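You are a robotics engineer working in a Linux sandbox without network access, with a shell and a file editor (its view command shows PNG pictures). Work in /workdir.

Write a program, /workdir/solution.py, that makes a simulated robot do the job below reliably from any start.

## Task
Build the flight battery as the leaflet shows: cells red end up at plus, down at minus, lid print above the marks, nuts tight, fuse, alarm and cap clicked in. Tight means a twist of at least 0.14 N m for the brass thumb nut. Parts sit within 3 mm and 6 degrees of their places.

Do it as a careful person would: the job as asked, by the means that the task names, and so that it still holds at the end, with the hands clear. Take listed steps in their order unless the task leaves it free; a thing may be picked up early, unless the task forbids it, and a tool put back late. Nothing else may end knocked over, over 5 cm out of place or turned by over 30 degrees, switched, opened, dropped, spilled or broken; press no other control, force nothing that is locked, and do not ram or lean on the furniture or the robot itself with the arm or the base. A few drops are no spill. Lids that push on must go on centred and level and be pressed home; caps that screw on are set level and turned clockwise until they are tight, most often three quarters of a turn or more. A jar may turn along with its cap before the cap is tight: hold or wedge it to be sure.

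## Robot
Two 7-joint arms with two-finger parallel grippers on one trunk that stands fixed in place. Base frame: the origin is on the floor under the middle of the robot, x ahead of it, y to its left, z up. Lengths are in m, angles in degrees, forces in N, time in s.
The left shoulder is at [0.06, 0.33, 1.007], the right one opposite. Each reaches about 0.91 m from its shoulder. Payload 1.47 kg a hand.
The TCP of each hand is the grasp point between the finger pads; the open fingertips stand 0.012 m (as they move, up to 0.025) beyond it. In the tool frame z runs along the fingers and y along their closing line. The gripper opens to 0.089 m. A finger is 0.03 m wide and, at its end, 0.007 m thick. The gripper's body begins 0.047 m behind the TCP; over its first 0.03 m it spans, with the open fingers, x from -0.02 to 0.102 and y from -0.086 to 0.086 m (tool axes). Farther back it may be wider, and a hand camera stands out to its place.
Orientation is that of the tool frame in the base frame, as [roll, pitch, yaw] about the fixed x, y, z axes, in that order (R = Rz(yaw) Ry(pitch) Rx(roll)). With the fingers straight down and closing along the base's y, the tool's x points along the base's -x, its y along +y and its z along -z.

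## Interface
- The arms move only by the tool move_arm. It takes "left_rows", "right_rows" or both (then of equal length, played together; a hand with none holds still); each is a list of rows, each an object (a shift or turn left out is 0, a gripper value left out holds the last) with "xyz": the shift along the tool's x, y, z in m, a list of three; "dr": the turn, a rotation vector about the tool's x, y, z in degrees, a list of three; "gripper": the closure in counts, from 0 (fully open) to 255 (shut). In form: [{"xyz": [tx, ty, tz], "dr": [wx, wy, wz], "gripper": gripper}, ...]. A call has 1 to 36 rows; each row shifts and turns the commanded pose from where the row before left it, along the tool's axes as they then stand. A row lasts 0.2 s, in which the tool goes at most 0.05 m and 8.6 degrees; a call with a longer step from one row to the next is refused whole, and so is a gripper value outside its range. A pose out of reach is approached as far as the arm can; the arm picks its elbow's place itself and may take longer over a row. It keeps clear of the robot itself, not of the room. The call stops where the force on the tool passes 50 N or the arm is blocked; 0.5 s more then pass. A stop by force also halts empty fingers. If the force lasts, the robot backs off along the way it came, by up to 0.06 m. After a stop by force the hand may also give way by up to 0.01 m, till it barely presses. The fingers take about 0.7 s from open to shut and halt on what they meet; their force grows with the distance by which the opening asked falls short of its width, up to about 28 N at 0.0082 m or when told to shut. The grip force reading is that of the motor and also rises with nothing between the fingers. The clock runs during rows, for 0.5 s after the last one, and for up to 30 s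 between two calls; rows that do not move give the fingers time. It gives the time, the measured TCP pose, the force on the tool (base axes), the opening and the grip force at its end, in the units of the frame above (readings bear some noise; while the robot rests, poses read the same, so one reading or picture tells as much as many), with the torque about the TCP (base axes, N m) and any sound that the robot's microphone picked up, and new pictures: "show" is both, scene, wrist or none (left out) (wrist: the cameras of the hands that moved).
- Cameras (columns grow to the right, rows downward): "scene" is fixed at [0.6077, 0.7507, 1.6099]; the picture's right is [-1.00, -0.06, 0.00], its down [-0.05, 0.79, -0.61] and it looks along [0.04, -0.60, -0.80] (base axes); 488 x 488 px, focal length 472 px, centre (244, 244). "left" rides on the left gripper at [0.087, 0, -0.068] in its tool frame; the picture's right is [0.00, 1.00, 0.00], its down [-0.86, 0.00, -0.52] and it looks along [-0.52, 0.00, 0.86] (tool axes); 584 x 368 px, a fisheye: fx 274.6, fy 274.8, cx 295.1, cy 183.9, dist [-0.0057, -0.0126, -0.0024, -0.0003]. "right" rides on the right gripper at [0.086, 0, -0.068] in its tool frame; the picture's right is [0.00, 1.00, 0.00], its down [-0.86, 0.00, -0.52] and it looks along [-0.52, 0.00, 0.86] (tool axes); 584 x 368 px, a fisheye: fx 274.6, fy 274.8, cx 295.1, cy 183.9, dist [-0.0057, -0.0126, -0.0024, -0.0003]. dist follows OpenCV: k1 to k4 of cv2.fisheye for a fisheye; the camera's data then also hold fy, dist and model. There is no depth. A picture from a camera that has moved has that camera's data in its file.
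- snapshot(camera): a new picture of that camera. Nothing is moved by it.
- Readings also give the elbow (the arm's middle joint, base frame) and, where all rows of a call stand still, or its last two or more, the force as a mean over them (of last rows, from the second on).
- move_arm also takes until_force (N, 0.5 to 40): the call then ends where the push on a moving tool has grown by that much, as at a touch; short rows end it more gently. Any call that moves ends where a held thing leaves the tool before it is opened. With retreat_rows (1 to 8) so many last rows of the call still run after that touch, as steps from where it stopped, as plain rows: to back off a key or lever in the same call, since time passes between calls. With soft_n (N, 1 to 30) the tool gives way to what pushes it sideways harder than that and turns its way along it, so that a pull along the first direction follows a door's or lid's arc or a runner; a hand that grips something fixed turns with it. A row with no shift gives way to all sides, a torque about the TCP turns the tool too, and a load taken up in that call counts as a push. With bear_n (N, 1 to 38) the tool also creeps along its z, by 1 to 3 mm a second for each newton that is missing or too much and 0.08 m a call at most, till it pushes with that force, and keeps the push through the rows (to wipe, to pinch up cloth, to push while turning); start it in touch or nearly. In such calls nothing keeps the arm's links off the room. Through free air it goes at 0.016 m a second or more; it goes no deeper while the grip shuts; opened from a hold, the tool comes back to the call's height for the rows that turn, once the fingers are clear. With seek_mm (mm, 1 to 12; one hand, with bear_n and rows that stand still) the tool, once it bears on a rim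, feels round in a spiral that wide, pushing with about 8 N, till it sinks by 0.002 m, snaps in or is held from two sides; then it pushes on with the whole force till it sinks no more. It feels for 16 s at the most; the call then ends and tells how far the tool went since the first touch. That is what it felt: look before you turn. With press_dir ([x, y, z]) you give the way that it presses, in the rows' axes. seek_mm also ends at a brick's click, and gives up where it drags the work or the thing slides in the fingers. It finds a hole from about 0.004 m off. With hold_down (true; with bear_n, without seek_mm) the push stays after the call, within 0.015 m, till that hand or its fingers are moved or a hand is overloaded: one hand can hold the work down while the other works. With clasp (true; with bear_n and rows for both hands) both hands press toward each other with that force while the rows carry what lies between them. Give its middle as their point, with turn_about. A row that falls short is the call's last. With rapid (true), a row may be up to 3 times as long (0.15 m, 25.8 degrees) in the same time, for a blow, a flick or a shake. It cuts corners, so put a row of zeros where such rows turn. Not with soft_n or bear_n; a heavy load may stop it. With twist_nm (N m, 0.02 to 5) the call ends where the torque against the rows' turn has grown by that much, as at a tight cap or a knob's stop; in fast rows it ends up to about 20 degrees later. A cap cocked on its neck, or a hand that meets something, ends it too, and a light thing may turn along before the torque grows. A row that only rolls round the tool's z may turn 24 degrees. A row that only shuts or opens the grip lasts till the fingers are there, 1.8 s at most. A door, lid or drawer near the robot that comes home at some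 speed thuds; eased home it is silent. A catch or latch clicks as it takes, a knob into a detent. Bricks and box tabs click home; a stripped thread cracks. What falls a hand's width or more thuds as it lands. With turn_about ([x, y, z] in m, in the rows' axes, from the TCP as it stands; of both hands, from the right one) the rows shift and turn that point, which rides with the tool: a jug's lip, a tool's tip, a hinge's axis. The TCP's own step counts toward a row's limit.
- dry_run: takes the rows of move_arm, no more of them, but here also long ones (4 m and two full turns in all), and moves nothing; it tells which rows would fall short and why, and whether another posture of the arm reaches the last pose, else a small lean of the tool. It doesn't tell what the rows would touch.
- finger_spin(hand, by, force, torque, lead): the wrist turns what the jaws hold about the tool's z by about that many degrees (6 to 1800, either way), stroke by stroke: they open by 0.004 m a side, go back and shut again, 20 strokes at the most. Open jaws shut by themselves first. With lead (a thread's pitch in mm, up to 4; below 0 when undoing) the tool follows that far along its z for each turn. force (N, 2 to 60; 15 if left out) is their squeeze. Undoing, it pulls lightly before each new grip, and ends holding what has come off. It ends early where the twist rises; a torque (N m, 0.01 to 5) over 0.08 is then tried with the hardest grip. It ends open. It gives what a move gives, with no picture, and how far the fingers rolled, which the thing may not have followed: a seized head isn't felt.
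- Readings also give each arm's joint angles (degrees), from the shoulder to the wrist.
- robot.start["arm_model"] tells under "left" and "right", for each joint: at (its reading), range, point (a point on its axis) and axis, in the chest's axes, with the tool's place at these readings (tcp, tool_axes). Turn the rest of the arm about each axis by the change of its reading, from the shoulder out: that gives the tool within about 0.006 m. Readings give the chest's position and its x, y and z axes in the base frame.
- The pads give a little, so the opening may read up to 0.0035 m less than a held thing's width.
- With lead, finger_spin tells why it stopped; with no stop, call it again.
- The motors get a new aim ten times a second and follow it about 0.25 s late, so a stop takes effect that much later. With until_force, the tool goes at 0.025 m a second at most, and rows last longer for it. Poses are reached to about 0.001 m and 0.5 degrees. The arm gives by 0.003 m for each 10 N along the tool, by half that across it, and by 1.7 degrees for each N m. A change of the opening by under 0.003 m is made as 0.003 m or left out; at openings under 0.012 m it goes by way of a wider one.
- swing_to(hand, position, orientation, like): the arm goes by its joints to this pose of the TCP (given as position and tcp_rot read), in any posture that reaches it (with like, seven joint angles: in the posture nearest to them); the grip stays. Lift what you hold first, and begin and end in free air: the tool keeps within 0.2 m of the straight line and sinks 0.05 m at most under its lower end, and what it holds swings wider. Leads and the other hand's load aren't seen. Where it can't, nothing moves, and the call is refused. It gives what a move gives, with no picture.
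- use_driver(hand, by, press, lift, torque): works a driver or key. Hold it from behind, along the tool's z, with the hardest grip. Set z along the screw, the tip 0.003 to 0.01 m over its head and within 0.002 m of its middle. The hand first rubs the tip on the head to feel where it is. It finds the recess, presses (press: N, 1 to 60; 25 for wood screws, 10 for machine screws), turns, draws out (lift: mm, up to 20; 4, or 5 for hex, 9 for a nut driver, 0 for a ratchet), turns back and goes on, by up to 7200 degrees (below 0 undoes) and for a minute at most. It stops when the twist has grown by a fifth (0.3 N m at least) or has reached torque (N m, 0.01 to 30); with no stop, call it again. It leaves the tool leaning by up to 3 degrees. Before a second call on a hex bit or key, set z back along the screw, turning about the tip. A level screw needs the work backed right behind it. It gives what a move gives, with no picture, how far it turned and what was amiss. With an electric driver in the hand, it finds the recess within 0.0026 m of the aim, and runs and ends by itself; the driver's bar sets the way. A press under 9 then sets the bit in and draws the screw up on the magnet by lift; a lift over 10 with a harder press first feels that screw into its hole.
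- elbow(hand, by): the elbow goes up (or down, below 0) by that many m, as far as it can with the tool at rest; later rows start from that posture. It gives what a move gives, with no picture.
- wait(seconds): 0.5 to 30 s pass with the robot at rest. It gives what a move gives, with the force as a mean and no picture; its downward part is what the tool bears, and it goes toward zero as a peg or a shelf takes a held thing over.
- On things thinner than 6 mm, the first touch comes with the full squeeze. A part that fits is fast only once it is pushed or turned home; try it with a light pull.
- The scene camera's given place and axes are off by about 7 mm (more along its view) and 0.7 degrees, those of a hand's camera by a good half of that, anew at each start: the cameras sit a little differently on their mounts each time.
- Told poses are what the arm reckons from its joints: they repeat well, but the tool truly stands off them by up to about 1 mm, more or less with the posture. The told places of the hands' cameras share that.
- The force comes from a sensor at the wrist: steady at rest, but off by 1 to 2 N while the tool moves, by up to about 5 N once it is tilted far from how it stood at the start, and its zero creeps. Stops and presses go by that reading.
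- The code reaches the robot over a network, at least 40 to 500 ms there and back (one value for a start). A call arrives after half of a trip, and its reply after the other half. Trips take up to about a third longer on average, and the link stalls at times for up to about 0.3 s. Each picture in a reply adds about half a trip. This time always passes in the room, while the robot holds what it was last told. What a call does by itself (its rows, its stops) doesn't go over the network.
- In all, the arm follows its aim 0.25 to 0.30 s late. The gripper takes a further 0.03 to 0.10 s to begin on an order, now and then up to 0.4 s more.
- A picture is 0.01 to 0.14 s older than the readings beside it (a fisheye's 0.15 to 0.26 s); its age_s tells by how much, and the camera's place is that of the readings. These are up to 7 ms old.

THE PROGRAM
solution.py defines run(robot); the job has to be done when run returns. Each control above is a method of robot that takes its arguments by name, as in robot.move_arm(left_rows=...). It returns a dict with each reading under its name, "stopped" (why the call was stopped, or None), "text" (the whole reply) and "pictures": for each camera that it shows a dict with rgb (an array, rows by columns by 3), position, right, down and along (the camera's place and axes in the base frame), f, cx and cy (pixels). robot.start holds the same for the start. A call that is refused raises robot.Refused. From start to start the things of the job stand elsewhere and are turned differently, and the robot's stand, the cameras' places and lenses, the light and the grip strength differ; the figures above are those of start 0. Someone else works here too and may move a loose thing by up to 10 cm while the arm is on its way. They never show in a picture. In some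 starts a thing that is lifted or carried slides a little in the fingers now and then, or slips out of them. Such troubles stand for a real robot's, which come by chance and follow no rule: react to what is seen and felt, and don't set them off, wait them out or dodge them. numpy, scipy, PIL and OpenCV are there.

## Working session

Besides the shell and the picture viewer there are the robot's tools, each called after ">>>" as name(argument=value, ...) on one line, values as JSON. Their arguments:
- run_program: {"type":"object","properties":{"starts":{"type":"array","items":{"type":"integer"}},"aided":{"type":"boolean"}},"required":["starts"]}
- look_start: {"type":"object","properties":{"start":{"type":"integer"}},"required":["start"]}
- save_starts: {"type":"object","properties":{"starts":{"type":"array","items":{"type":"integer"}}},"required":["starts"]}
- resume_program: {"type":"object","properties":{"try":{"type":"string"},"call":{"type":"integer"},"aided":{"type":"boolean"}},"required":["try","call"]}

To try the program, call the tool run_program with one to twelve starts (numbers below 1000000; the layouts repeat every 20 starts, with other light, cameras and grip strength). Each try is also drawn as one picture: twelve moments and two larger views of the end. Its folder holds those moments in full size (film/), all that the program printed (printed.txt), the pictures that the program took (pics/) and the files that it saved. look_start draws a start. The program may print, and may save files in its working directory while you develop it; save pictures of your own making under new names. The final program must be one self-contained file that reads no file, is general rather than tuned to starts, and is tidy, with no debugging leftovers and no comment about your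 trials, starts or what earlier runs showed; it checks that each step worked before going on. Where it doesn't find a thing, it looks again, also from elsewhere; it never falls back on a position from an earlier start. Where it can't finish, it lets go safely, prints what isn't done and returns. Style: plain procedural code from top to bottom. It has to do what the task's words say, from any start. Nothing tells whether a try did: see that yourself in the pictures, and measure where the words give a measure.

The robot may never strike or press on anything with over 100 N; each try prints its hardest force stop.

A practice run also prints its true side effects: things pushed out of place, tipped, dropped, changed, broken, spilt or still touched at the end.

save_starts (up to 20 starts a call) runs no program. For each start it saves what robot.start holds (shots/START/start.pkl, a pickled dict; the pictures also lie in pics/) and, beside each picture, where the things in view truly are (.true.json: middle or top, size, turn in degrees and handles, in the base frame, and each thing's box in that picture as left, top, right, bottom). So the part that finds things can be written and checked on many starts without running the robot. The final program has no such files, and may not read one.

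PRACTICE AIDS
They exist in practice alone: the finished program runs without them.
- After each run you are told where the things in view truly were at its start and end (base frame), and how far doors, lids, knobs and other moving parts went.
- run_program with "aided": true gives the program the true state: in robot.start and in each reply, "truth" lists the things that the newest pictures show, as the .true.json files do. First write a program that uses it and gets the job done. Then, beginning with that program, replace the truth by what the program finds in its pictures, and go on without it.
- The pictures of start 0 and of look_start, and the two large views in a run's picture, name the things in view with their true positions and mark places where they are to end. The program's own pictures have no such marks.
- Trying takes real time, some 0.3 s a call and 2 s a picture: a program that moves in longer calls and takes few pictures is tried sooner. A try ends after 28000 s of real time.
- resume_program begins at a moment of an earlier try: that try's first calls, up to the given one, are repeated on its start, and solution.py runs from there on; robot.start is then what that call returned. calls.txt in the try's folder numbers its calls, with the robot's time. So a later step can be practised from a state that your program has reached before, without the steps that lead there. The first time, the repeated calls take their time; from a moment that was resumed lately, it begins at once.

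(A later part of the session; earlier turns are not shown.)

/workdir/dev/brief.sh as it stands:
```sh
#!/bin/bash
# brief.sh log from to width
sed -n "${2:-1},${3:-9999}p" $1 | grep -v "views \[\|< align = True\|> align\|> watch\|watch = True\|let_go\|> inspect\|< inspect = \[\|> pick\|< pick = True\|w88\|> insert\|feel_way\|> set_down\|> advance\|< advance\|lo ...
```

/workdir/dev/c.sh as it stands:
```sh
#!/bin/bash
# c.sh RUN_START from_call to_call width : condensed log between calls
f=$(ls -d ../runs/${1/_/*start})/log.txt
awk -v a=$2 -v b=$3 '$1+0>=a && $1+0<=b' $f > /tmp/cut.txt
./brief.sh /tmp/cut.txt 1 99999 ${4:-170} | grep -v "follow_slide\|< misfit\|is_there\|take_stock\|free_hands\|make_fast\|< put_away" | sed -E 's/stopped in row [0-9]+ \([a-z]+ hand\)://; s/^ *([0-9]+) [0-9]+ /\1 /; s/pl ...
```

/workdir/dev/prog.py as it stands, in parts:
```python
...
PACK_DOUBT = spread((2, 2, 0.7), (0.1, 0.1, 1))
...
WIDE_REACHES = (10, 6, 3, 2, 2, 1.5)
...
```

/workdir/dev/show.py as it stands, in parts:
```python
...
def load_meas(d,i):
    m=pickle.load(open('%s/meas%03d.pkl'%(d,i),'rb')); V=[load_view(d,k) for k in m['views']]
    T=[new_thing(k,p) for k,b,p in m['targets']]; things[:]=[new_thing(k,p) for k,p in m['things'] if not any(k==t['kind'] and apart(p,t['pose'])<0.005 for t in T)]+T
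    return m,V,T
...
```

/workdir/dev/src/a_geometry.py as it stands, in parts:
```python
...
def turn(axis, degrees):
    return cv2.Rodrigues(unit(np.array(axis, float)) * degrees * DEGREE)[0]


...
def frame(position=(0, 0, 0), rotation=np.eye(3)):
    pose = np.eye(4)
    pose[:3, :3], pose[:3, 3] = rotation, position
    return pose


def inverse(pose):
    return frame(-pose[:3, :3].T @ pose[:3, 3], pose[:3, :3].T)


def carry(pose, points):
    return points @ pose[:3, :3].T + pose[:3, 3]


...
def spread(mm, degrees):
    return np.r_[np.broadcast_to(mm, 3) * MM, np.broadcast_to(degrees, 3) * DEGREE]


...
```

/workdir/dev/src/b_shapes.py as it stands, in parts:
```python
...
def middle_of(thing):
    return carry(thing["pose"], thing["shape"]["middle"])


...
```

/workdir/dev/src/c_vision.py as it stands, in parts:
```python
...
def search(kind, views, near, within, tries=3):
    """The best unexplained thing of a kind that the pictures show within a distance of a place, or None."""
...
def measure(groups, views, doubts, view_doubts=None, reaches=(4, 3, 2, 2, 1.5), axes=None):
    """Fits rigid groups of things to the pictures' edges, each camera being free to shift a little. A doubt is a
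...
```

View /workdir/dev/a.png

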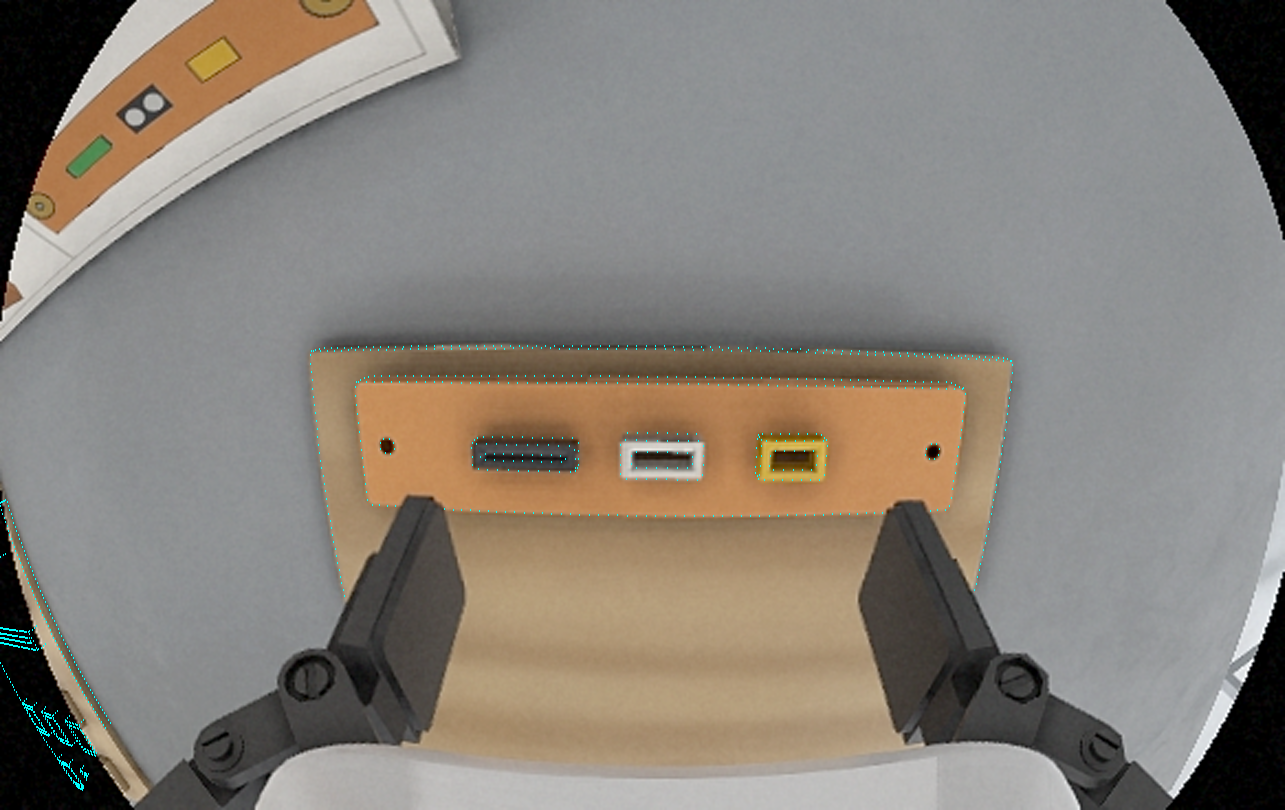

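```bash
cd /workdir/dev; ./c.sh 020_203 600 616 200; echo; ./c.sh 020_203 722 737 200; echo; ./c.sh 020_203 885 902 200; echo; ./c.sh 020_218 462 472 200; echo; ./c.sh 020_218 690 702 200; ls ../runs/020_start218 | grep -v "pkl"
```

```text
611 m109 link 145/250 d[-0.08 -0.5 0.63] r[0.6 -0. -0.]; grid 583/731 d[0.36 -0.22 -0.47] r[0. 0. 0.1]
611 m110 link 145/250 d[-0.08 -0.5 0.63] r[0.6 -0. -0.]; grid 583/731 d[0.36 -0.22 -0.47] r[0. 0. 0.1]
615 m111 link 105/248 d[-0.14 -0.09 -0.45] r[-1.5 -0. -0.1]; grid 534/678 d[-0.03 -0.31 -0.49] r[-0. 0. 0.]
615 m112 link 99/257 d[-0.1 -1.15 1.04] r[-0.7 -0. -0.1]; grid 537/677 d[-0.03 -0.34 -0.57] r[-0. 0. 0.]
615 SETBACK align the link is not to be seen in the fingers
615 > put_away(right)

722 < pt(link[658.6 -137. 748.] up[-0.01 -0. 1.] yaw-179.0 arr [0.0,0.0] True) = plan(right c0.4 Y place lean 0 open 21/21) 
723 . right [655.9 -151.1 817.6] F [-0.4,0.1,0.1] w89.0 
728 m137 pick link 231/248 d[0.42 -0.12 0.27] r[1.2 0. 0.2]
728 m138 pick link 883/1009 d[0.24 -0.05 -0.01] r[0.6 -0.1 -0.]
729 . right [658.7 -136.6 821.4] F [-0.3,-0.4,0.1] w21.1 
731 . right [658.5 -137.5 777.] F [-0.3,0.0,0.0] w21.1 
732 . right [658.8 -137.3 771.3] F [-0.3,0.0,0.1] w21.1 
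733 . right [659. -137.4 771.7] F [-0.2,-0.2,0.7] w6.1 
736 . swing_to right [636.7 -96. 840.] F [-0.4,1.9,-0.1] w0.0 stopped (right hand): the held thing left the tool; the commanded pose is now the measured one 
736 SETBACK offer the link slipped out of the fingers

892 m169 panel 196/211 d[0.12 -0.03 -1.4] r[0.7 -0.3 -0.1]; base 269/382 d[-0.19 0.38 0.36] r[0. 0. 0.1]
896 m170 panel 195/203 d[0.14 0.19 -0.3] r[-0.1 -0.1 -0.]; base 250/357 d[0.03 0.04 0.23] r[0. 0. -0.]
898 . left [575.7 -1.2 854.5] F [-0.5,-0.8,-0.2] w2.9  TOUCH 
898 < height 0.0051 
901 . left [575.5 -0.9 872.] F [0.2,-0.6,-0.6] w0.0  the held thing left the tool; the commanded pose is now the measured one 

465 m68 pick grid 386/566 d[0.18 0.36 0.03] r[-0.1 0.9 0.1]
465 m69 pick grid 1551/2217 d[0.11 0.29 0.14] r[-0.1 0.4 0.1]
466 . right [754.1 -481.2 818.] F [-0.6,0.4,-0.8] w43.9 
468 . right [754.4 -480.6 774.] F [-0.5,0.4,-0.8] w43.7 
469 . right [754.6 -480.5 768.7] F [-0.4,0.4,-0.9] w43.7 
470 . right [754.7 -480.4 768.8] F [-0.5,0.4,-0.7] w27.6 
471 . right [755.2 -481. 784.6] F [-0.5,0.3,-0.8] w18.7  the held thing left the tool; the commanded pose is now the measured one 
471 SETBACK pick the grid slipped out of the fingers

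693 m116 pick panel 86/108 d[-0.75 -0.17 0.07] r[-0.6 -0.6 -0.2]
693 m117 pick panel 371/522 d[-0.99 0.02 0.4] r[-0.2 -0.3 -0.2]
694 . left [749. 376.2 900.5] F [-0.7,0.5,0.8] w18.7 
696 . left [749.2 376. 856.1] F [-0.7,0.4,0.8] w18.7 
697 . left [749.6 376.5 850.6] F [-0.8,0.8,0.7] w18.7 
698 . left [749.4 376.4 850.5] F [-1.3,0.7,1.0] w3.1 
701 . swing_to left [638.1 103.1 985.5] F [0.0,2.0,-1.2] w0.0 stopped (left hand): the held thing left the tool; the commanded pose is now the measured one heard: thud | 
701 SETBACK offer the panel slipped out of the fingers
702 travel FAILED left P[638.1 103.1 1035.5] z[0. -0.01 -1.] x[0.98 0.22 0.]
calls.txt
film
film.png
log.txt
pics
printed.txt
prog_used.py
solution.py
swings.txt
```

```bash
cd /workdir/dev; python3 show.py 020_203 4 55 m109 m111 && cp a.png b.png; ./c.sh 020_201 630 648 200; python3 show.py 020_201 4 55 m$(./c.sh 020_201 640 647 200 | grep -o " m[0-9]* link" | tail -2 | head -1 | tr -dc 0-9); python3 -c "
import cv2,numpy as np
a=cv2.imread('a.png');b=cv2.imread('b.png'); w=max(a.shape[1],b.shape[1]); p=lambda i:np.pad(i,((0,0),(0,w-i.shape[1]),(0,0))); cv2.imwrite('a.png',np.vstack([p(b),p(a)]))"
```

```text
630 . right [623.2 -451.6 772.] F [0.7,-0.4,0.5] w21.2 
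631 . right [623.3 -451.7 772.2] F [0.6,-0.5,0.6] w6.0 
643 m98 link 177/262 d[0.19 -0.41 -0.47] r[-0.2 0. -0.1]; grid 636/743 d[0.37 0.82 -0.37] r[0. 0. -0.1]
643 m99 link 172/253 d[0.19 -0.43 0.41] r[0.7 0. -0.1]; grid 642/743 d[0.36 0.75 -0.46] r[0. 0. -0.1]
647 m100 link 106/255 d[-0.41 -0.28 -0.38] r[0.4 -0. -0.]; grid 564/686 d[0.02 -0.11 -0.55] r[-0. 0. 0.]
647 m101 link 121/276 d[-0.55 -0.45 1.21] r[0.4 0. -0.]; grid 583/710 d[0. -0.12 -0.7] r[0. 0. 0.]
647 SETBACK align the link is not to be seen in the fingers
647 > put_away(right)
```

View /workdir/dev/a.png

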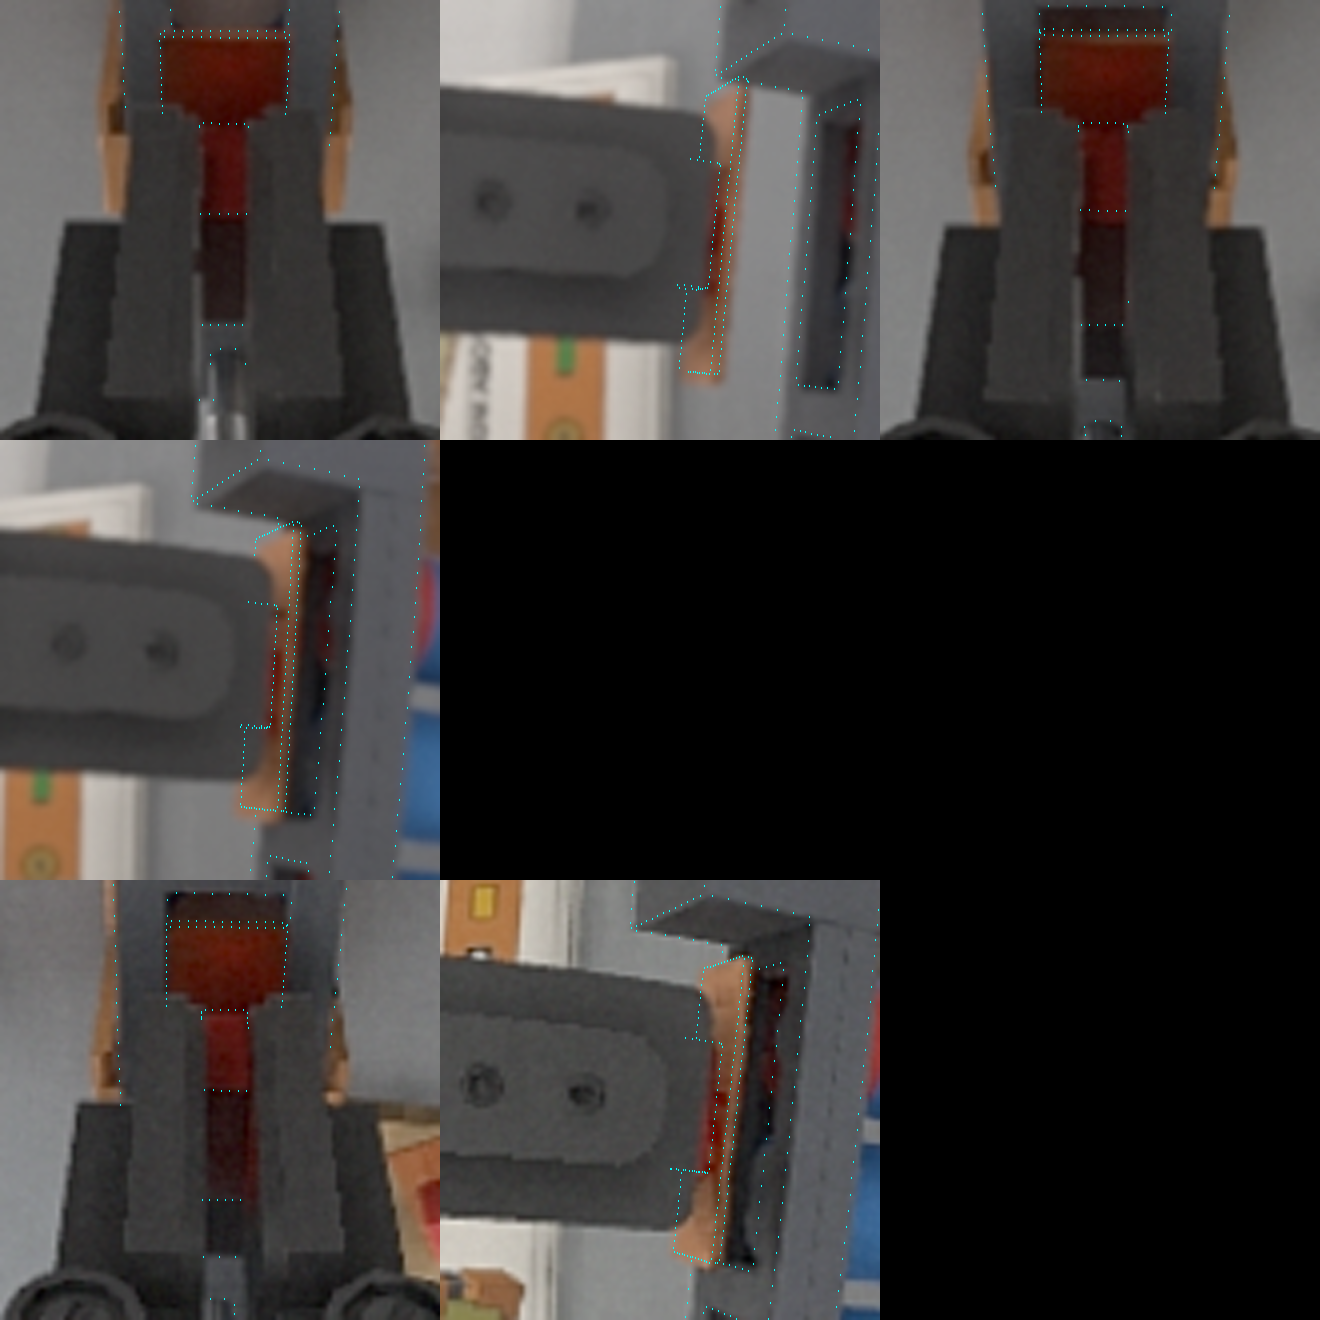

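```bash
cd /workdir/dev; ./c.sh 020_205 1040 1100 200 | head -50
```

```text
1043 m152 pick fuse 154/183 d[-0.31 0.8 0.26] r[-1.1 0.1 1.1]
1043 m153 pick fuse 672/859 d[-0.24 0.63 -0.08] r[0.1 0.1 0.3]
1044 . right [655. -386.2 818.1] F [-0.8,0.3,-0.3] w45.2 
1046 . right [655.1 -385.7 773.4] F [-0.7,0.4,-0.2] w45.2 
1047 . right [655.1 -385.7 767.9] F [-0.7,0.4,-0.2] w45.2 
1048 . right [655.3 -385.6 767.3] F [-0.8,0.5,-0.1] w28.9 
1050 REFUSED swing_to it found no way there; nothing [14. 49. -3. 82. -50. 76. 131.] [32. 6. 0. 124. -46. 27. -110.]
1060 m155 fuse 262/330 d[-0.86 0.67 -1.5] r[0. 1.8 0.2]; lid 683/782 d[0.25 0.22 -0.98] r[0. -0. -0.1]
1064 m156 fuse 208/317 d[0.3 2.69 0.02] r[0.2 0.4 -0.1]; lid 662/781 d[0.18 0. -0.99] r[0. -0. 0.]
1064 m157 fuse 198/317 d[0.25 2.58 0.33] r[0.3 0.1 -0.3]; lid 661/780 d[0.28 0.02 -1.04] r[0. -0. 0.1]
1068 m158 fuse 226/325 d[0.48 1.4 -0.18] r[-0. -0.6 0.]; lid 668/783 d[-0.06 -0.17 -1.19] r[0. -0. -0.]
1068 m159 fuse 179/303 d[0.98 1.35 -0.42] r[0.3 -1.2 -0.2]; lid 670/785 d[-0.13 -0.18 -1.16] r[0. -0. -0.]
1072 m160 fuse 219/322 d[-0.37 0.47 -0.07] r[-0.1 0.1 0.1]; lid 626/747 d[0.03 0.12 -1.08] r[0. -0. 0.]
1072 m161 fuse 194/303 d[0.1 0.45 -0.17] r[0.2 0.7 -0.3]; lid 637/754 d[0.03 0.12 -1.09] r[0. -0. 0.]
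1074 . right [564.8 -60.1 886.] F [-1.5,0.6,0.5] w28.9  TOUCH 
1074 < height 0.0078 
1077 . right [564.6 -59.3 885.8] F [-1.5,0.5,0.2] w28.9  TOUCH 
1077 < height 0.0077 
1082 m162 fuse 180/301 d[-1.07 -0.12 -0.11] r[0.2 3.3 -0.2]; lid 625/752 d[0.11 -0.25 -1.12] r[0. -0.1 0.1]
1082 m163 fuse 194/300 d[0.32 -0.16 -0.44] r[0.1 0.7 -0.4]; lid 629/758 d[-0.11 -0.26 -1.04] r[0. -0. 0.1]
1086 m164 fuse 159/288 d[0.5 3.28 0.24] r[0. -0.8 -0.2]; lid 623/739 d[-0.11 0.05 -1.01] r[0. -0. 0.]
1086 m165 fuse 152/288 d[0.63 3.26 0.86] r[-0.1 -3.1 -0.3]; lid 616/739 d[-0.08 0.03 -1.03] r[0. -0. 0.]
1090 m166 fuse 152/285 d[0.56 0.15 0.1] r[0. -0.9 -0.]; lid 633/752 d[0.17 0.17 -1.07] r[0. -0. -0.1]
1090 m167 fuse 147/292 d[-2.16 0.14 -0.] r[0. -2. -0.1]; lid 615/750 d[0.76 0.21 -1.22] r[0. -0. -0.]
1092 . right [564. -63.6 884.3] F [-1.3,0.2,0.6] w28.9  TOUCH 
1092 < height 0.0078 
1095 . right [565. -62.9 884.2] F [-1.4,0.0,0.2] w28.9  TOUCH 
1095 < height 0.0077 
1100 m168 fuse 155/282 d[0.35 0.11 0.04] r[-0. -1.4 0.]; lid 624/753 d[-0.04 -0.01 -1.09] r[0. -0. 0.]
1100 m169 fuse 156/317 d[-1.22 0.05 -0.22] r[0. 0.3 0.]; lid 641/752 d[0.09 -0.03 -1.12] r[0. -0. -0.]
```

```bash
cd /workdir/dev; python3 show.py 020_205 4 55 m155 m156 m160
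```

```text
(no output)
```

View /workdir/dev/a.png

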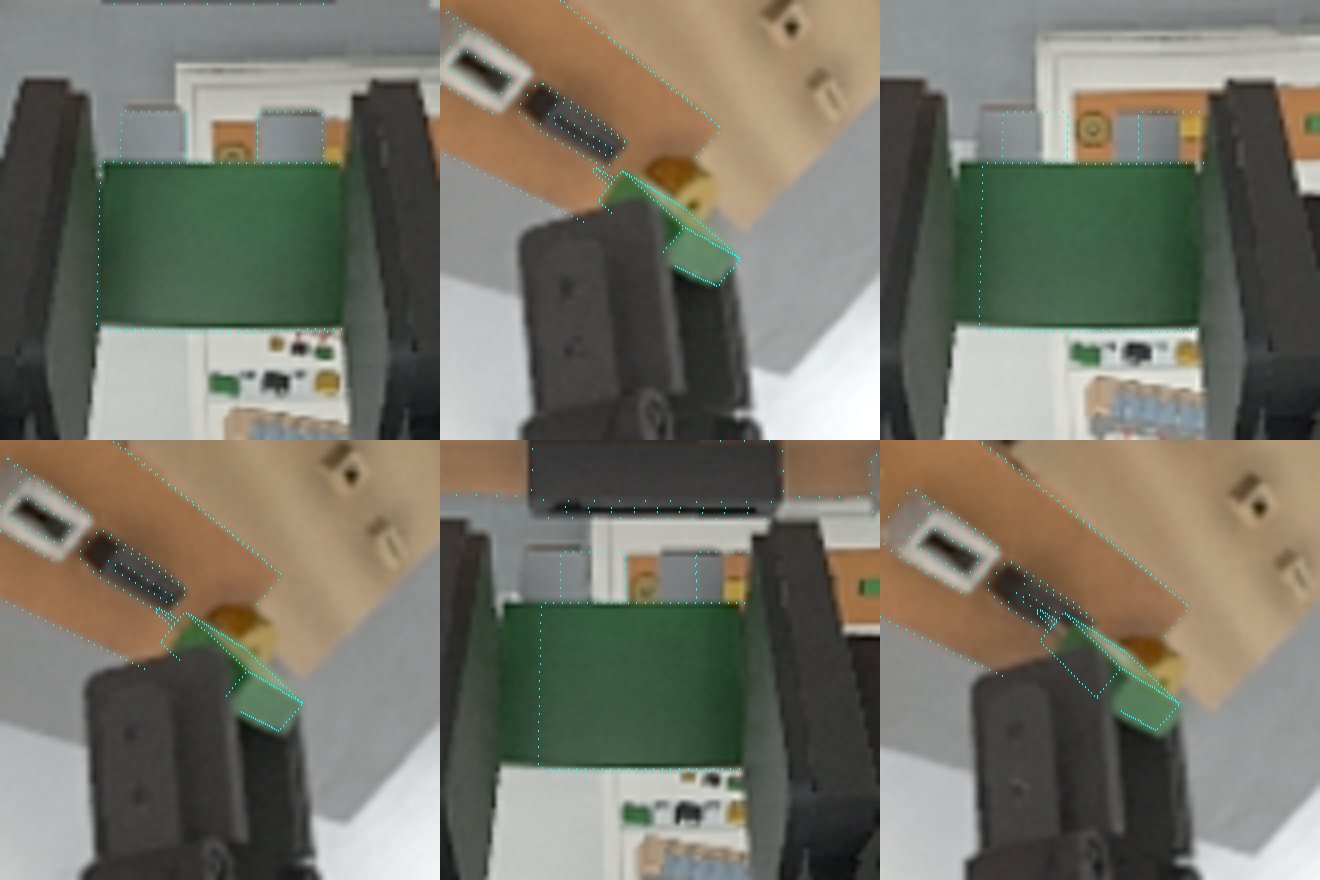

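```bash
cd /workdir/dev; for a in "020_203 1092 1130" "020_205 751 790" "020_207 378 415" "020_203 169 205"; do set -- $a; echo == $1; awk -v a=$2 -v b=$3 '$1+0>=a && $1+0<=b' ../runs/${1/_/_start}/log.txt | grep "is_there \(base\|grid\|lid\)\|search(pack\|search(base" | cut -c1-170 | head -6; done; ./c.sh 020_218 405 465 200 | grep -v "^[0-9]* \. "; grep "search(grid" ../runs/020_start218/log.txt ../runs/020_start201/log.txt | cut -c20-220
```

```text
== 020_203
1092 1695    measure#201 is_there grid 60/135 d[ 0.79 -0.06  0.07] r[-0.  -0.  -0.9]
== 020_205
 751 1396    measure#101 is_there grid 40/106 d[1.   1.04 0.03] r[ 0.  -0.  -0.1]
== 020_207
 378  640    measure#47 is_there base 83/188 d[-1.45  0.08  0.04] r[-0.   0.   0.9]
== 020_203
 169  275  measure#29 is_there base 297/558 d[ 1.46 -0.63  0.01] r[-0.   0.  -0.1]
 200  317  measure#30 is_there lid 1145/1261 d[0.11 0.   0.16] r[-0.   0.2 -0. ]
 200  317  measure#46 is_there grid 1978/2327 d[ 0.08 -0.12 -0.38] r[-0.2  0.4  0.1]
 200  317  measure#48 is_there base 1029/1124 d[ 0.49 -0.04  0.25] r[ 0.1 -0.3 -0. ]
 204  324  measure#50 is_there base 357/570 d[ 1.03  0.13 -0.09] r[ 0.  -0.   0.3]
407 < height -0.0012 
407 m53 sits cell 287/354 d[0.18 0.48 -1.02] r[-0.2 -0.4 0.]; base 427/579 d[0.18 0.13 0.05] r[0. -0. 0.1]
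407 < height -0.0010 
407 sits True 
420 < search(grid [0.7598,-0.3992,0.7591] 0.1400) = grid[757.8 -399.8 762.3] up[0.05 1. -0.01] yaw101.5 
420 < pt(grid[757.8 -399.8 762.3] up[0.05 1. -0.01] yaw101.5 arr [0.0,0.0] True) = None 2s
420 < pt(grid[757.8 -399.8 762.3] up[0.05 1. -0.01] yaw101.5) = None 
420 SETBACK advance no grip on the grid is within reach
450 > find_pack()
450 < find_pack = None 
450 < search(grid [0.7,0.0] 1) = grid[755.8 -484.6 755.4] up[0.04 -0. 1.] yaw100.4 3s
460 < pt(grid[755.6 -484.5 755.2] up[0.04 -0.02 1.] yaw100.4 arr [0.0,0.0] True) = plan(right c0.7 Y place lean 11 open 44/44) 
465 m68 pick grid 386/566 d[0.18 0.36 0.03] r[-0.1 0.9 0.1]
465 m69 pick grid 1551/2217 d[0.11 0.29 0.14] r[-0.1 0.4 0.1]
8/log.txt:  53   73  < search(grid [0.7, 0.0] 1) = grid[ 759.8 -399.2  759.1] up[0.08 0.01 1.  ] yaw101.5 m0.72 f0.71 
8/log.txt: 420  702   < search(grid [0.7598, -0.3992, 0.7591] 0.1400) = grid[ 757.8 -399.8  762.3] up[ 0.05  1.   -0.01] yaw101.5 m0.49 f0.31 
8/log.txt: 450  750  < search(grid [0.7, 0.0] 1) = grid[ 755.8 -484.6  755.4] up[ 0.04 -0.    1.  ] yaw100.4 m0.70 f0.69 3s
8/log.txt: 501  831  < search(grid [0.7, 0.0] 1) = grid[ 755.8 -484.   755.8] up[0.04 0.06 1.  ] yaw101.4 m0.77 f0.64 4s
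1/log.txt:  53   64  < search(grid [0.7, 0.0] 1) = grid[778.3   7.2 752.6] up[-0.    0.01  1.  ] yaw90.6 m0.83 f0.81 
1/log.txt: 444  670   < search(grid [0.6692, -0.0004, 0.7569] 0.1400) = grid[671.4   0.7 762.6] up[0.   0.01 1.  ] yaw89.8 m0.59 f0.45 4s
1/log.txt: 480  728  < search(grid [0.7, 0.0] 1) = grid[671.2   0.2 753.1] up[0.   0.01 1.  ] yaw-90.3 m0.84 f0.82 
1/log.txt: 492  752   < search(grid [0.6712, 0.0002, 0.7531] 0.1400) = grid[668.8   1.1 758.6] up[ 0.   -0.21  0.98] yaw89.4 m0.58 f0.31 2s
1/log.txt: 524  802   < search(grid [0.6707, 0.0299, 0.7599] 0.1400) = grid[667.7  31.4 758.6] up[-0.01  0.22  0.98] yaw-90.7 m0.65 f0.31 3s
1/log.txt: 560  858  < search(grid [0.7, 0.0] 1) = grid[662.2  32.1 756.6] up[-0.   -0.21  0.98] yaw-100.3 m0.74 f0.26 3s
1/log.txt: 572  881   < search(grid [0.6622, 0.0321, 0.7566] 0.1400) = grid[669.9  30.8 753.5] up[ 0.01 -0.03  1.  ] yaw89.6 m0.64 f0.42 
```

```bash
cd /workdir/dev; awk '$1+0>=425 && $1+0<=580' ../runs/020_start201/log.txt | grep -v "is_there\|   \. " | cut -c1-200
```

```text
 425  639   views [(92, 'l')]
 425  639   measure#48 measure_held grid 375/479 d[-0.52  0.1  -0.25] r[-0.1 -1.3  0.2]
 428  644   > let_go(left 0.0380)
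 430  647   < let_go = None 
 430  647  < set_down = None 
 430  647 < advance = False 16s
 430  647 > advance(seat(grid [ 0.  0. 71.]))
 430  647  > inspect(grid[669.2  -0.4 756.9] up[-0.01  0.    1.  ] yaw-89.9 m0.83 f0.81)
 435  654   views [(93, 'r')]
 439  660   views [(94, 'r')]
 444  670   views [(95, 'r')]
 444  670   < search(grid [0.6692, -0.0004, 0.7569] 0.1400) = grid[671.4   0.7 762.6] up[0.   0.01 1.  ] yaw89.8 m0.59 f0.45 4s
 444  670  < inspect = [{},{},{}] 7s
 444  670  < plan_transfer(grid[671.4   0.7 762.6] up[0.   0.01 1.  ] yaw89.8 m0.83 f0.81 arr [0.0, 0.0] True) = plan(left c0.3 Y place lean 5 open 38/44) 
 444  670  > pick(grid[671.4   0.7 762.6] up[0.   0.01 1.  ] yaw89.8 m0.83 f0.81 plan(left c0.3 Y place lean 5 open 38/44))
 450  688   views [(96, 'l')]
 450  688   measure#49 pick grid 208/536 d[ 0.06  0.04 -0.99] r[-1.   0.1  0.1]
 450  688   SETBACK pick the grid is not where it was
 450  688 > free_hands()
 452  693 < free_hands = None 
 452  693 > take_stock(0.0350)
 453  693  . move_arm left [420.5 500.1 999.4] F [0.1, -0.7, 0.5] T [0.1, 0.03, 0.0] w88.8  
 456  696  views [(97, 'l')]
 459  700  views [(98, 'l')]
 462  705  views [(99, 'l')]
 465  708  views [(100, 'l')]
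 467  711  . move_arm right [ 420.  -500.3  999.8] F [0.4, -0.4, 0.5] T [0.05, 0.06, 0.02] w88.3  
 470  714  views [(101, 'r')]
 473  718  views [(102, 'r')]
 476  722  views [(103, 'r')]
 479  726  views [(104, 'r')]
 480  728  > find_pack()
 480  728  < find_pack = None 
 480  728  < search(grid [0.7, 0.0] 1) = grid[671.2   0.2 753.1] up[0.   0.01 1.  ] yaw-90.3 m0.84 f0.82 
 480  728  measure#63 take_stock tray 1952/2259 d[ 0.02 -0.02  0.1 ] r[ 0.1 -0.   0. ]; rack 3772/4405 d[ 0.11 -0.11 -0.18] r[ 0. -0. -0.]
 480  728 < take_stock = None 5s
 480  728 > advance(seat(grid [ 0.  0. 71.]))
 480  728  > inspect(grid[671.2   0.2 753.1] up[0.   0.01 1.  ] yaw-90.3 m0.84 f0.82)
 484  737   views [(105, 'l')]
 488  744   views [(106, 'l')]
 492  752   views [(107, 'l')]
 492  752   < search(grid [0.6712, 0.0002, 0.7531] 0.1400) = grid[668.8   1.1 758.6] up[ 0.   -0.21  0.98] yaw89.4 m0.58 f0.31 2s
 492  752  < inspect = [{},{},{}] 5s
 492  752  < plan_transfer(grid[668.8   1.1 758.6] up[ 0.   -0.21  0.98] yaw89.4 m0.84 f0.82 arr [0.0, 0.0] True) = None 
 492  752  < plan_transfer(grid[668.8   1.1 758.6] up[ 0.   -0.21  0.98] yaw89.4 m0.84 f0.82 arr arr False) = plan(left c2.2 X place lean 5 open 38/38) 
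 492  752  > pick(grid[668.8   1.1 758.6] up[ 0.   -0.21  0.98] yaw89.4 m0.84 f0.82 plan(left c2.2 X place lean 5 open 38/38))
 497  764   views [(108, 'l')]
 497  764   measure#64 pick grid 308/607 d[-0.83 -0.6   0.41] r[0.1 0.2 0.3]
 497  764   measure#65 pick grid 858/2364 d[-0.71 -0.52  0.64] r[ 0.2 -0.9  0.2]
 504  775  < pick = None 
 504  775  > set_down(left P[670.  30. 740.] z[-0.  0.  1.] x[ 0.  1. -0.] 0.0380)
 507  777   views [(109, 'l')]
 507  777   measure#66 measure_held grid 236/505 d[ 3.03 -0.28 -2.53] r[-0.   1.5  0.1]
 507  777   < follow_slide(left) = None 
 507  777   measure#67 measure_held grid 161/540 d[ 0.34  0.07 -0.32] r[ 0.   1.6 -0.2]
 510  783   > let_go(left 0.0380)
 512  785   < let_go = None 
 512  785  < set_down = None 
 512  785 < advance = False 8s
 512  785 > advance(seat(grid [ 0.  0. 71.]))
 512  785  > inspect(grid[670.7  29.9 759.9] up[-0. -0.  1.] yaw90.0 m0.84 f0.82)
 516  790   views [(110, 'l')]
 520  794   views [(111, 'l')]
 524  802   views [(112, 'l')]
 524  802   < search(grid [0.6707, 0.0299, 0.7599] 0.1400) = grid[667.7  31.4 758.6] up[-0.01  0.22  0.98] yaw-90.7 m0.65 f0.31 3s
 524  802  < inspect = [{},{},{}] 6s
 524  802  < plan_transfer(grid[667.7  31.4 758.6] up[-0.01  0.22  0.98] yaw-90.7 m0.84 f0.82 arr [0.0, 0.0] True) = None 
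 524  802  < plan_transfer(grid[667.7  31.4 758.6] up[-0.01  0.22  0.98] yaw-90.7 m0.84 f0.82 arr arr False) = plan(left c2.9 X place lean 11 open 38/38) 
 524  802  > pick(grid[667.7  31.4 758.6] up[-0.01  0.22  0.98] yaw-90.7 m0.84 f0.82 plan(left c2.9 X place lean 11 open 38/38))
 530  816   views [(113, 'l')]
 530  816   measure#68 pick grid 215/603 d[-1.09 -0.57  0.22] r[-0.3  2.1  0.3]
 530  816   SETBACK pick the grid is not where it was
 530  816 > free_hands()
 532  821 < free_hands = None 
 532  821 > take_stock(0.0000)
 533  821  . move_arm left [ 420.6  500.2 1000.2] F [-0.3, -0.7, 0.0] T [0.11, -0.03, 0.0] w88.8  
 536  825  views [(114, 'l')]
 539  828  views [(115, 'l')]
 542  833  views [(116, 'l')]
 545  837  views [(117, 'l')]
 547  839  . move_arm right [ 420.7 -500.  1000. ] F [0.7, -0.7, 0.0] T [0.09, 0.09, 0.01] w88.3  
 550  843  views [(118, 'r')]
 553  847  views [(119, 'r')]
 556  852  views [(120, 'r')]
 559  856  views [(121, 'r')]
 560  858  > find_pack()
 560  858  < find_pack = None 
 560  858  < search(grid [0.7, 0.0] 1) = grid[662.2  32.1 756.6] up[-0.   -0.21  0.98] yaw-100.3 m0.74 f0.26 3s
 560  858  measure#82 take_stock tray 2151/2344 d[-0.07  0.07  0.05] r[-0.  0. -0.]; rack 3708/4534 d[-0.09  0.24 -0.18] r[-0.  0.  0.]
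 560  858 < take_stock = None 7s
 560  858 > advance(seat(grid [ 0.  0. 71.]))
 560  858  > inspect(grid[662.2  32.1 756.6] up[-0.   -0.21  0.98] yaw-100.3 m0.74 f0.26)
 564  868   views [(122, 'l')]
 568  873   views [(123, 'l')]
 572  881   views [(124, 'l')]
 572  881   < search(grid [0.6622, 0.0321, 0.7566] 0.1400) = grid[669.9  30.8 753.5] up[ 0.01 -0.03  1.  ] yaw89.6 m0.64 f0.42 
 572  881  < inspect = [{},{},{}] 5s
 572  881  < plan_transfer(grid[669.9  30.8 753.5] up[ 0.01 -0.03  1.  ] yaw89.6 m0.74 f0.26 arr [0.0, 0.0] True) = plan(left c0.7 Y place lean 0 open 33/44) 
 572  881  > pick(grid[669.9  30.8 753.5] up[ 0.01 -0.03  1.  ] yaw89.6 m0.74 f0.26 plan(left c0.7 Y place lean 0 open 33/44))
 578  895   views [(125, 'l')]
 578  895   measure#83 pick grid 387/539 d[-0.97  0.3  -1.77] r[-0.6  1.4 -0. ]
 578  895   measure#84 pick grid 1575/2288 d[-1.03  0.36 -2.01] r[-0.3  1.4 -0. ]
```

```bash
cd /workdir/dev; python3 show.py 020_201 1.18 0 v93 v94 v95 v105 v106 v107
```

```text
(no output)
```

View /workdir/dev/a.png

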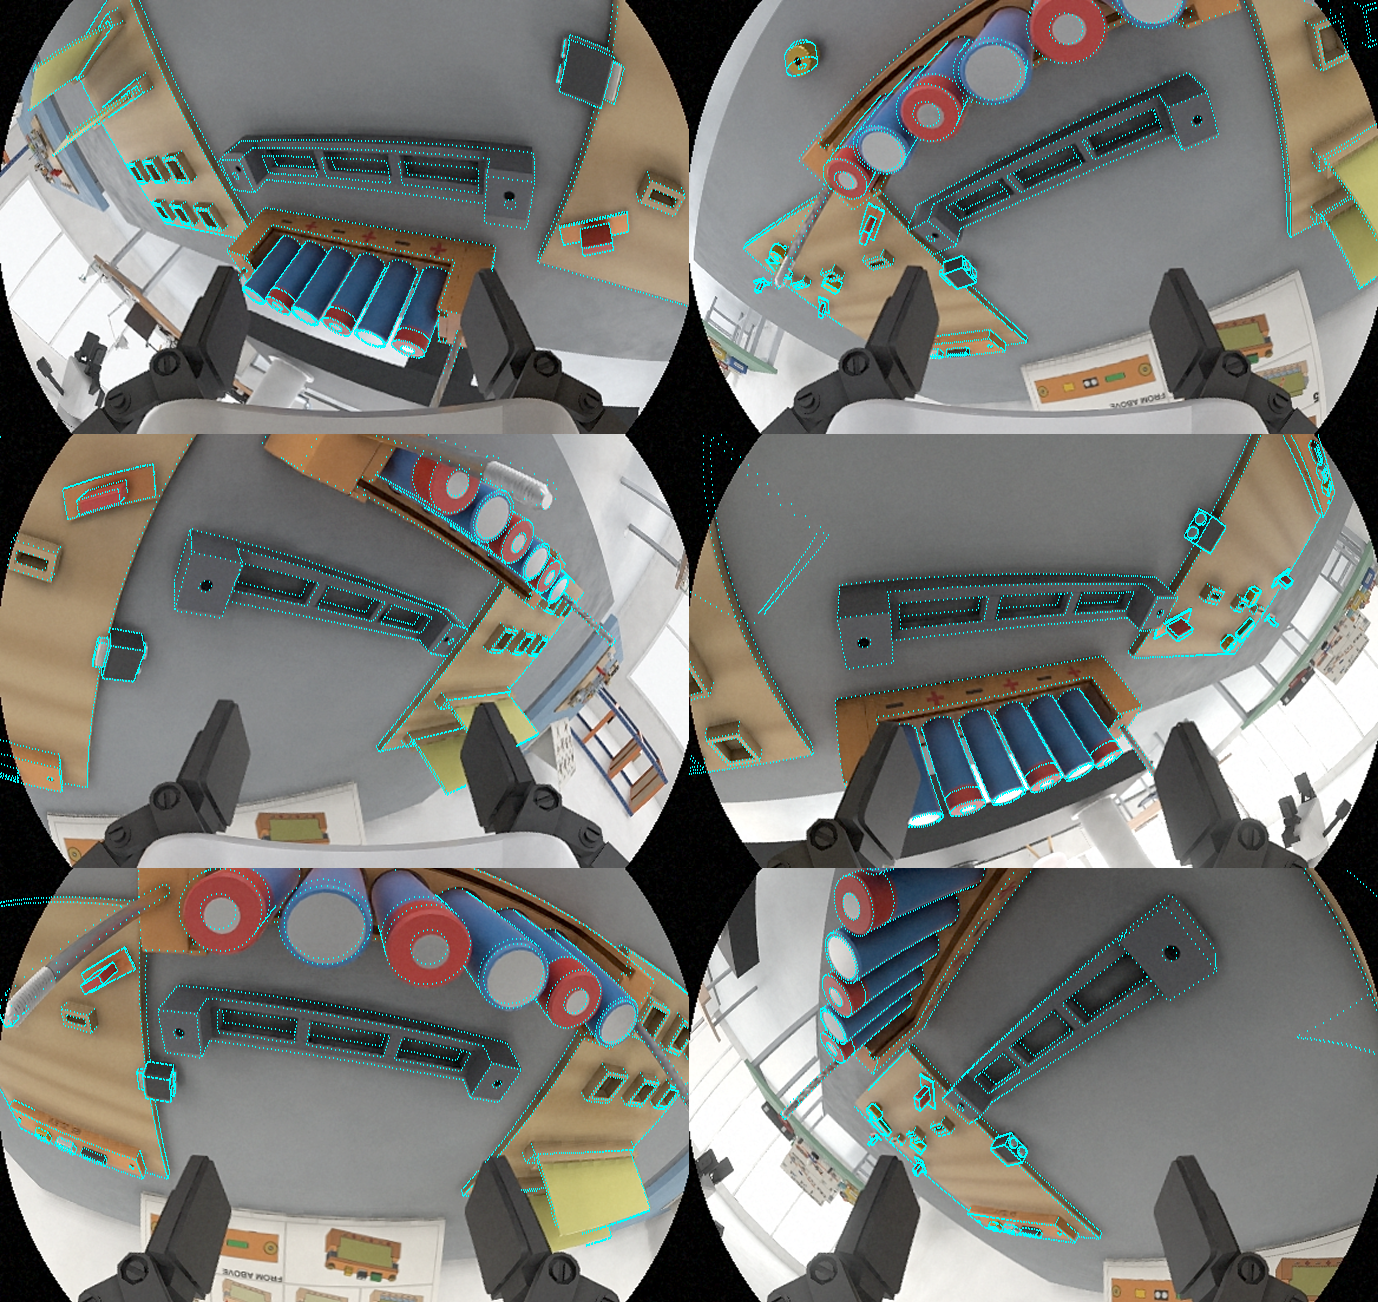

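```bash
cd /workdir/dev; cat off.py | head -40; cat > t20.py <<'E'
from show import *
import re
rng=np.random.default_rng(0); T=[];F=[]
for d in sorted(glob.glob('/workdir/runs/020*')):
    L=open(d+'/log.txt').read().split('\n')
    for i,l in enumerate(L):
        m=re.search(r'measure#(\d+) is_there (base|grid|lid) ',l)
        if m and 'views [' in L[i-1] and any('> offer' in x for x in L[i-4:i]):
            mm,V,Tt=load_meas(d,int(m[1])); k,b,p=mm['targets'][0]; t=Tt[0]
            pack=[t]+[x for x in things if x is not t and x['kind'] in mm['riders'][0]]
            near=[x for x in things if x is t or (x['kind'] in('cell','panel','grid','base','lid','link','nut') and (np.abs(carry(inverse(p),middle_of(x))[:2])<(0.1,0.02)).all() and x['pose'][2,3]<0.87)]
            P0=[x['pose'] for x in near]; row=[]
            for j in range(4):
                D=np.eye(4) if j==0 else frame(p[:3,3]+turn(Z,rng.uniform(0,360))@X*rng.uniform(0.015,0.1),turn(Z,rng.uniform(-10,10)))@frame(-p[:3,3])
                for x,q in zip(near,P0): x['pose']=D@q
                (g,c),=measure([pack],V,[PACK_DOUBT],[spread(1,0.3)],WIDE_REACHES); row.append(g/(c+10))
            T.append(row[0]); F+=row[1:]
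print(np.sort(T).round(2)); print(np.sort(F)[::-1][:40].round(2), len(F))
E
time python3 t20.py
```

```text
# offline helpers
import os; os.environ['OMP_NUM_THREADS']=os.environ['OPENBLAS_NUM_THREADS']='1'
import pickle,glob,json,time,sys,lib
import prog as P
from prog import *
cv2.setNumThreads(1)
np.set_printoptions(precision=2,suppress=True,linewidth=170)
def mk(p):
    h=p['cam']; readings[h+'_position']=p['tcp'][0]; readings[h+'_tcp_rot']=Rotation.from_matrix(p['tcp'][1]).as_euler('xyz',degrees=True); readings[h+'_gripper_width']=p['width']
    o=OTHER[h]; readings[o+'_position']=[0,0,0]; readings[o+'_tcp_rot']=[0,0,0]; readings[o+'_gripper_width']=0.08
    return view_from(h,p)
def survey_views(n):
    d=glob.glob('/workdir/runs/00[78]_start%d'%(100+n))[0]
    pics=[pickle.load(open(f,'rb')) for f in sorted(glob.glob(d+'/pic*.pkl'))]
    mounts.clear()
    for h in HANDS: assert calibrate(h,[mk(p) for p in pics if p['tag']=='finger' and p['cam']==h])
    return [mk(p) for p in pics if p['tag']=='survey']
def draw(view,ths,s=1,box=None,gam=1.2):
    im=(255*(view['rgb']/255.)**(1/gam)).astype(np.uint8); lo=np.zeros(2)
    if box is not None:
        c,r=box; lo=np.round(pixels_of(view,c)).astype(int)-r; im=cv2.warpAffine(im,np.float32([[1,0,-lo[0]],[0,1,-lo[1]]]),(2*r,2*r))
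    im=cv2.resize(im,None,fx=s,fy=s,interpolation=cv2.INTER_CUBIC)
    for t in ths:
        pts,_=visible_edges(t,view['camera'][:3,3],[x for x in ths if x is not t]+view['hands'])
        if not len(pts): continue
        uv=((pixels_of(view,pts)-lo+0.5)*s-0.5).round().astype(int); ok=(uv>=0).all(1)&(uv[:,0]<im.shape[1])&(uv[:,1]<im.shape[0])
        im[uv[ok,1],uv[ok,0]]=(0,255,255)
    return im
def desc(t):
    R=t['pose'][:3,:3]
    return '%s %s up%s yaw%.1f'%(t['kind'],np.round(middle_of(t)*1000,1),np.round(R[2],2),np.degrees(np.arctan2(R[1,0],R[0,0])))
KIND={'pack base':'base','blue cell':'cell','cell grid':'grid','copper link':'link','side panel':'panel','pack lid':'lid','brass thumb nut':'nut'}
def truth(n):
    out=[]
    for f in glob.glob('/workdir/shots/%d/pics/*.true.json'%(n%20)):
        for t in json.load(open(f))['things']:
            if not any(o['name']==t['name'] and np.allclose(o['centre'],t['centre']) for o in out): out.append(t)
    return out

def edge_terms(view,cam,pts,tan,reach):
[0.34 0.4  0.43 0.58 0.6  0.62 0.63 0.64 0.65 0.66 0.67 0.68 0.71 0.73 0.73 0.73 0.73 0.75 0.75 0.76 0.76 0.76 0.76 0.77 0.77 0.77 0.78 0.78 0.79 0.79 0.79 0.79 0.79
 0.8  0.8  0.81 0.81 0.81 0.82 0.82 0.82 0.82 0.82 0.83 0.83 0.83 0.83 0.83 0.84 0.84 0.84 0.84 0.85 0.85 0.85 0.86 0.86 0.87 0.87 0.87 0.87 0.87 0.87 0.88 0.88 0.88
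 0.89 0.89 0.89 0.89 0.89 0.89 0.9  0.91 0.91 0.92 0.92]
[0.73 0.53 0.49 0.47 0.46 0.43 0.42 0.41 0.41 0.4  0.4  0.4  0.39 0.38 0.38 0.37 0.37 0.36 0.36 0.36 0.36 0.35 0.35 0.35 0.35 0.34 0.33 0.32 0.31 0.3  0.3  0.29 0.29
 0.29 0.29 0.29 0.29 0.28 0.28 0.28] 231
real	0m21.131s
user	0m20.828s
sys	0m0.268s
```

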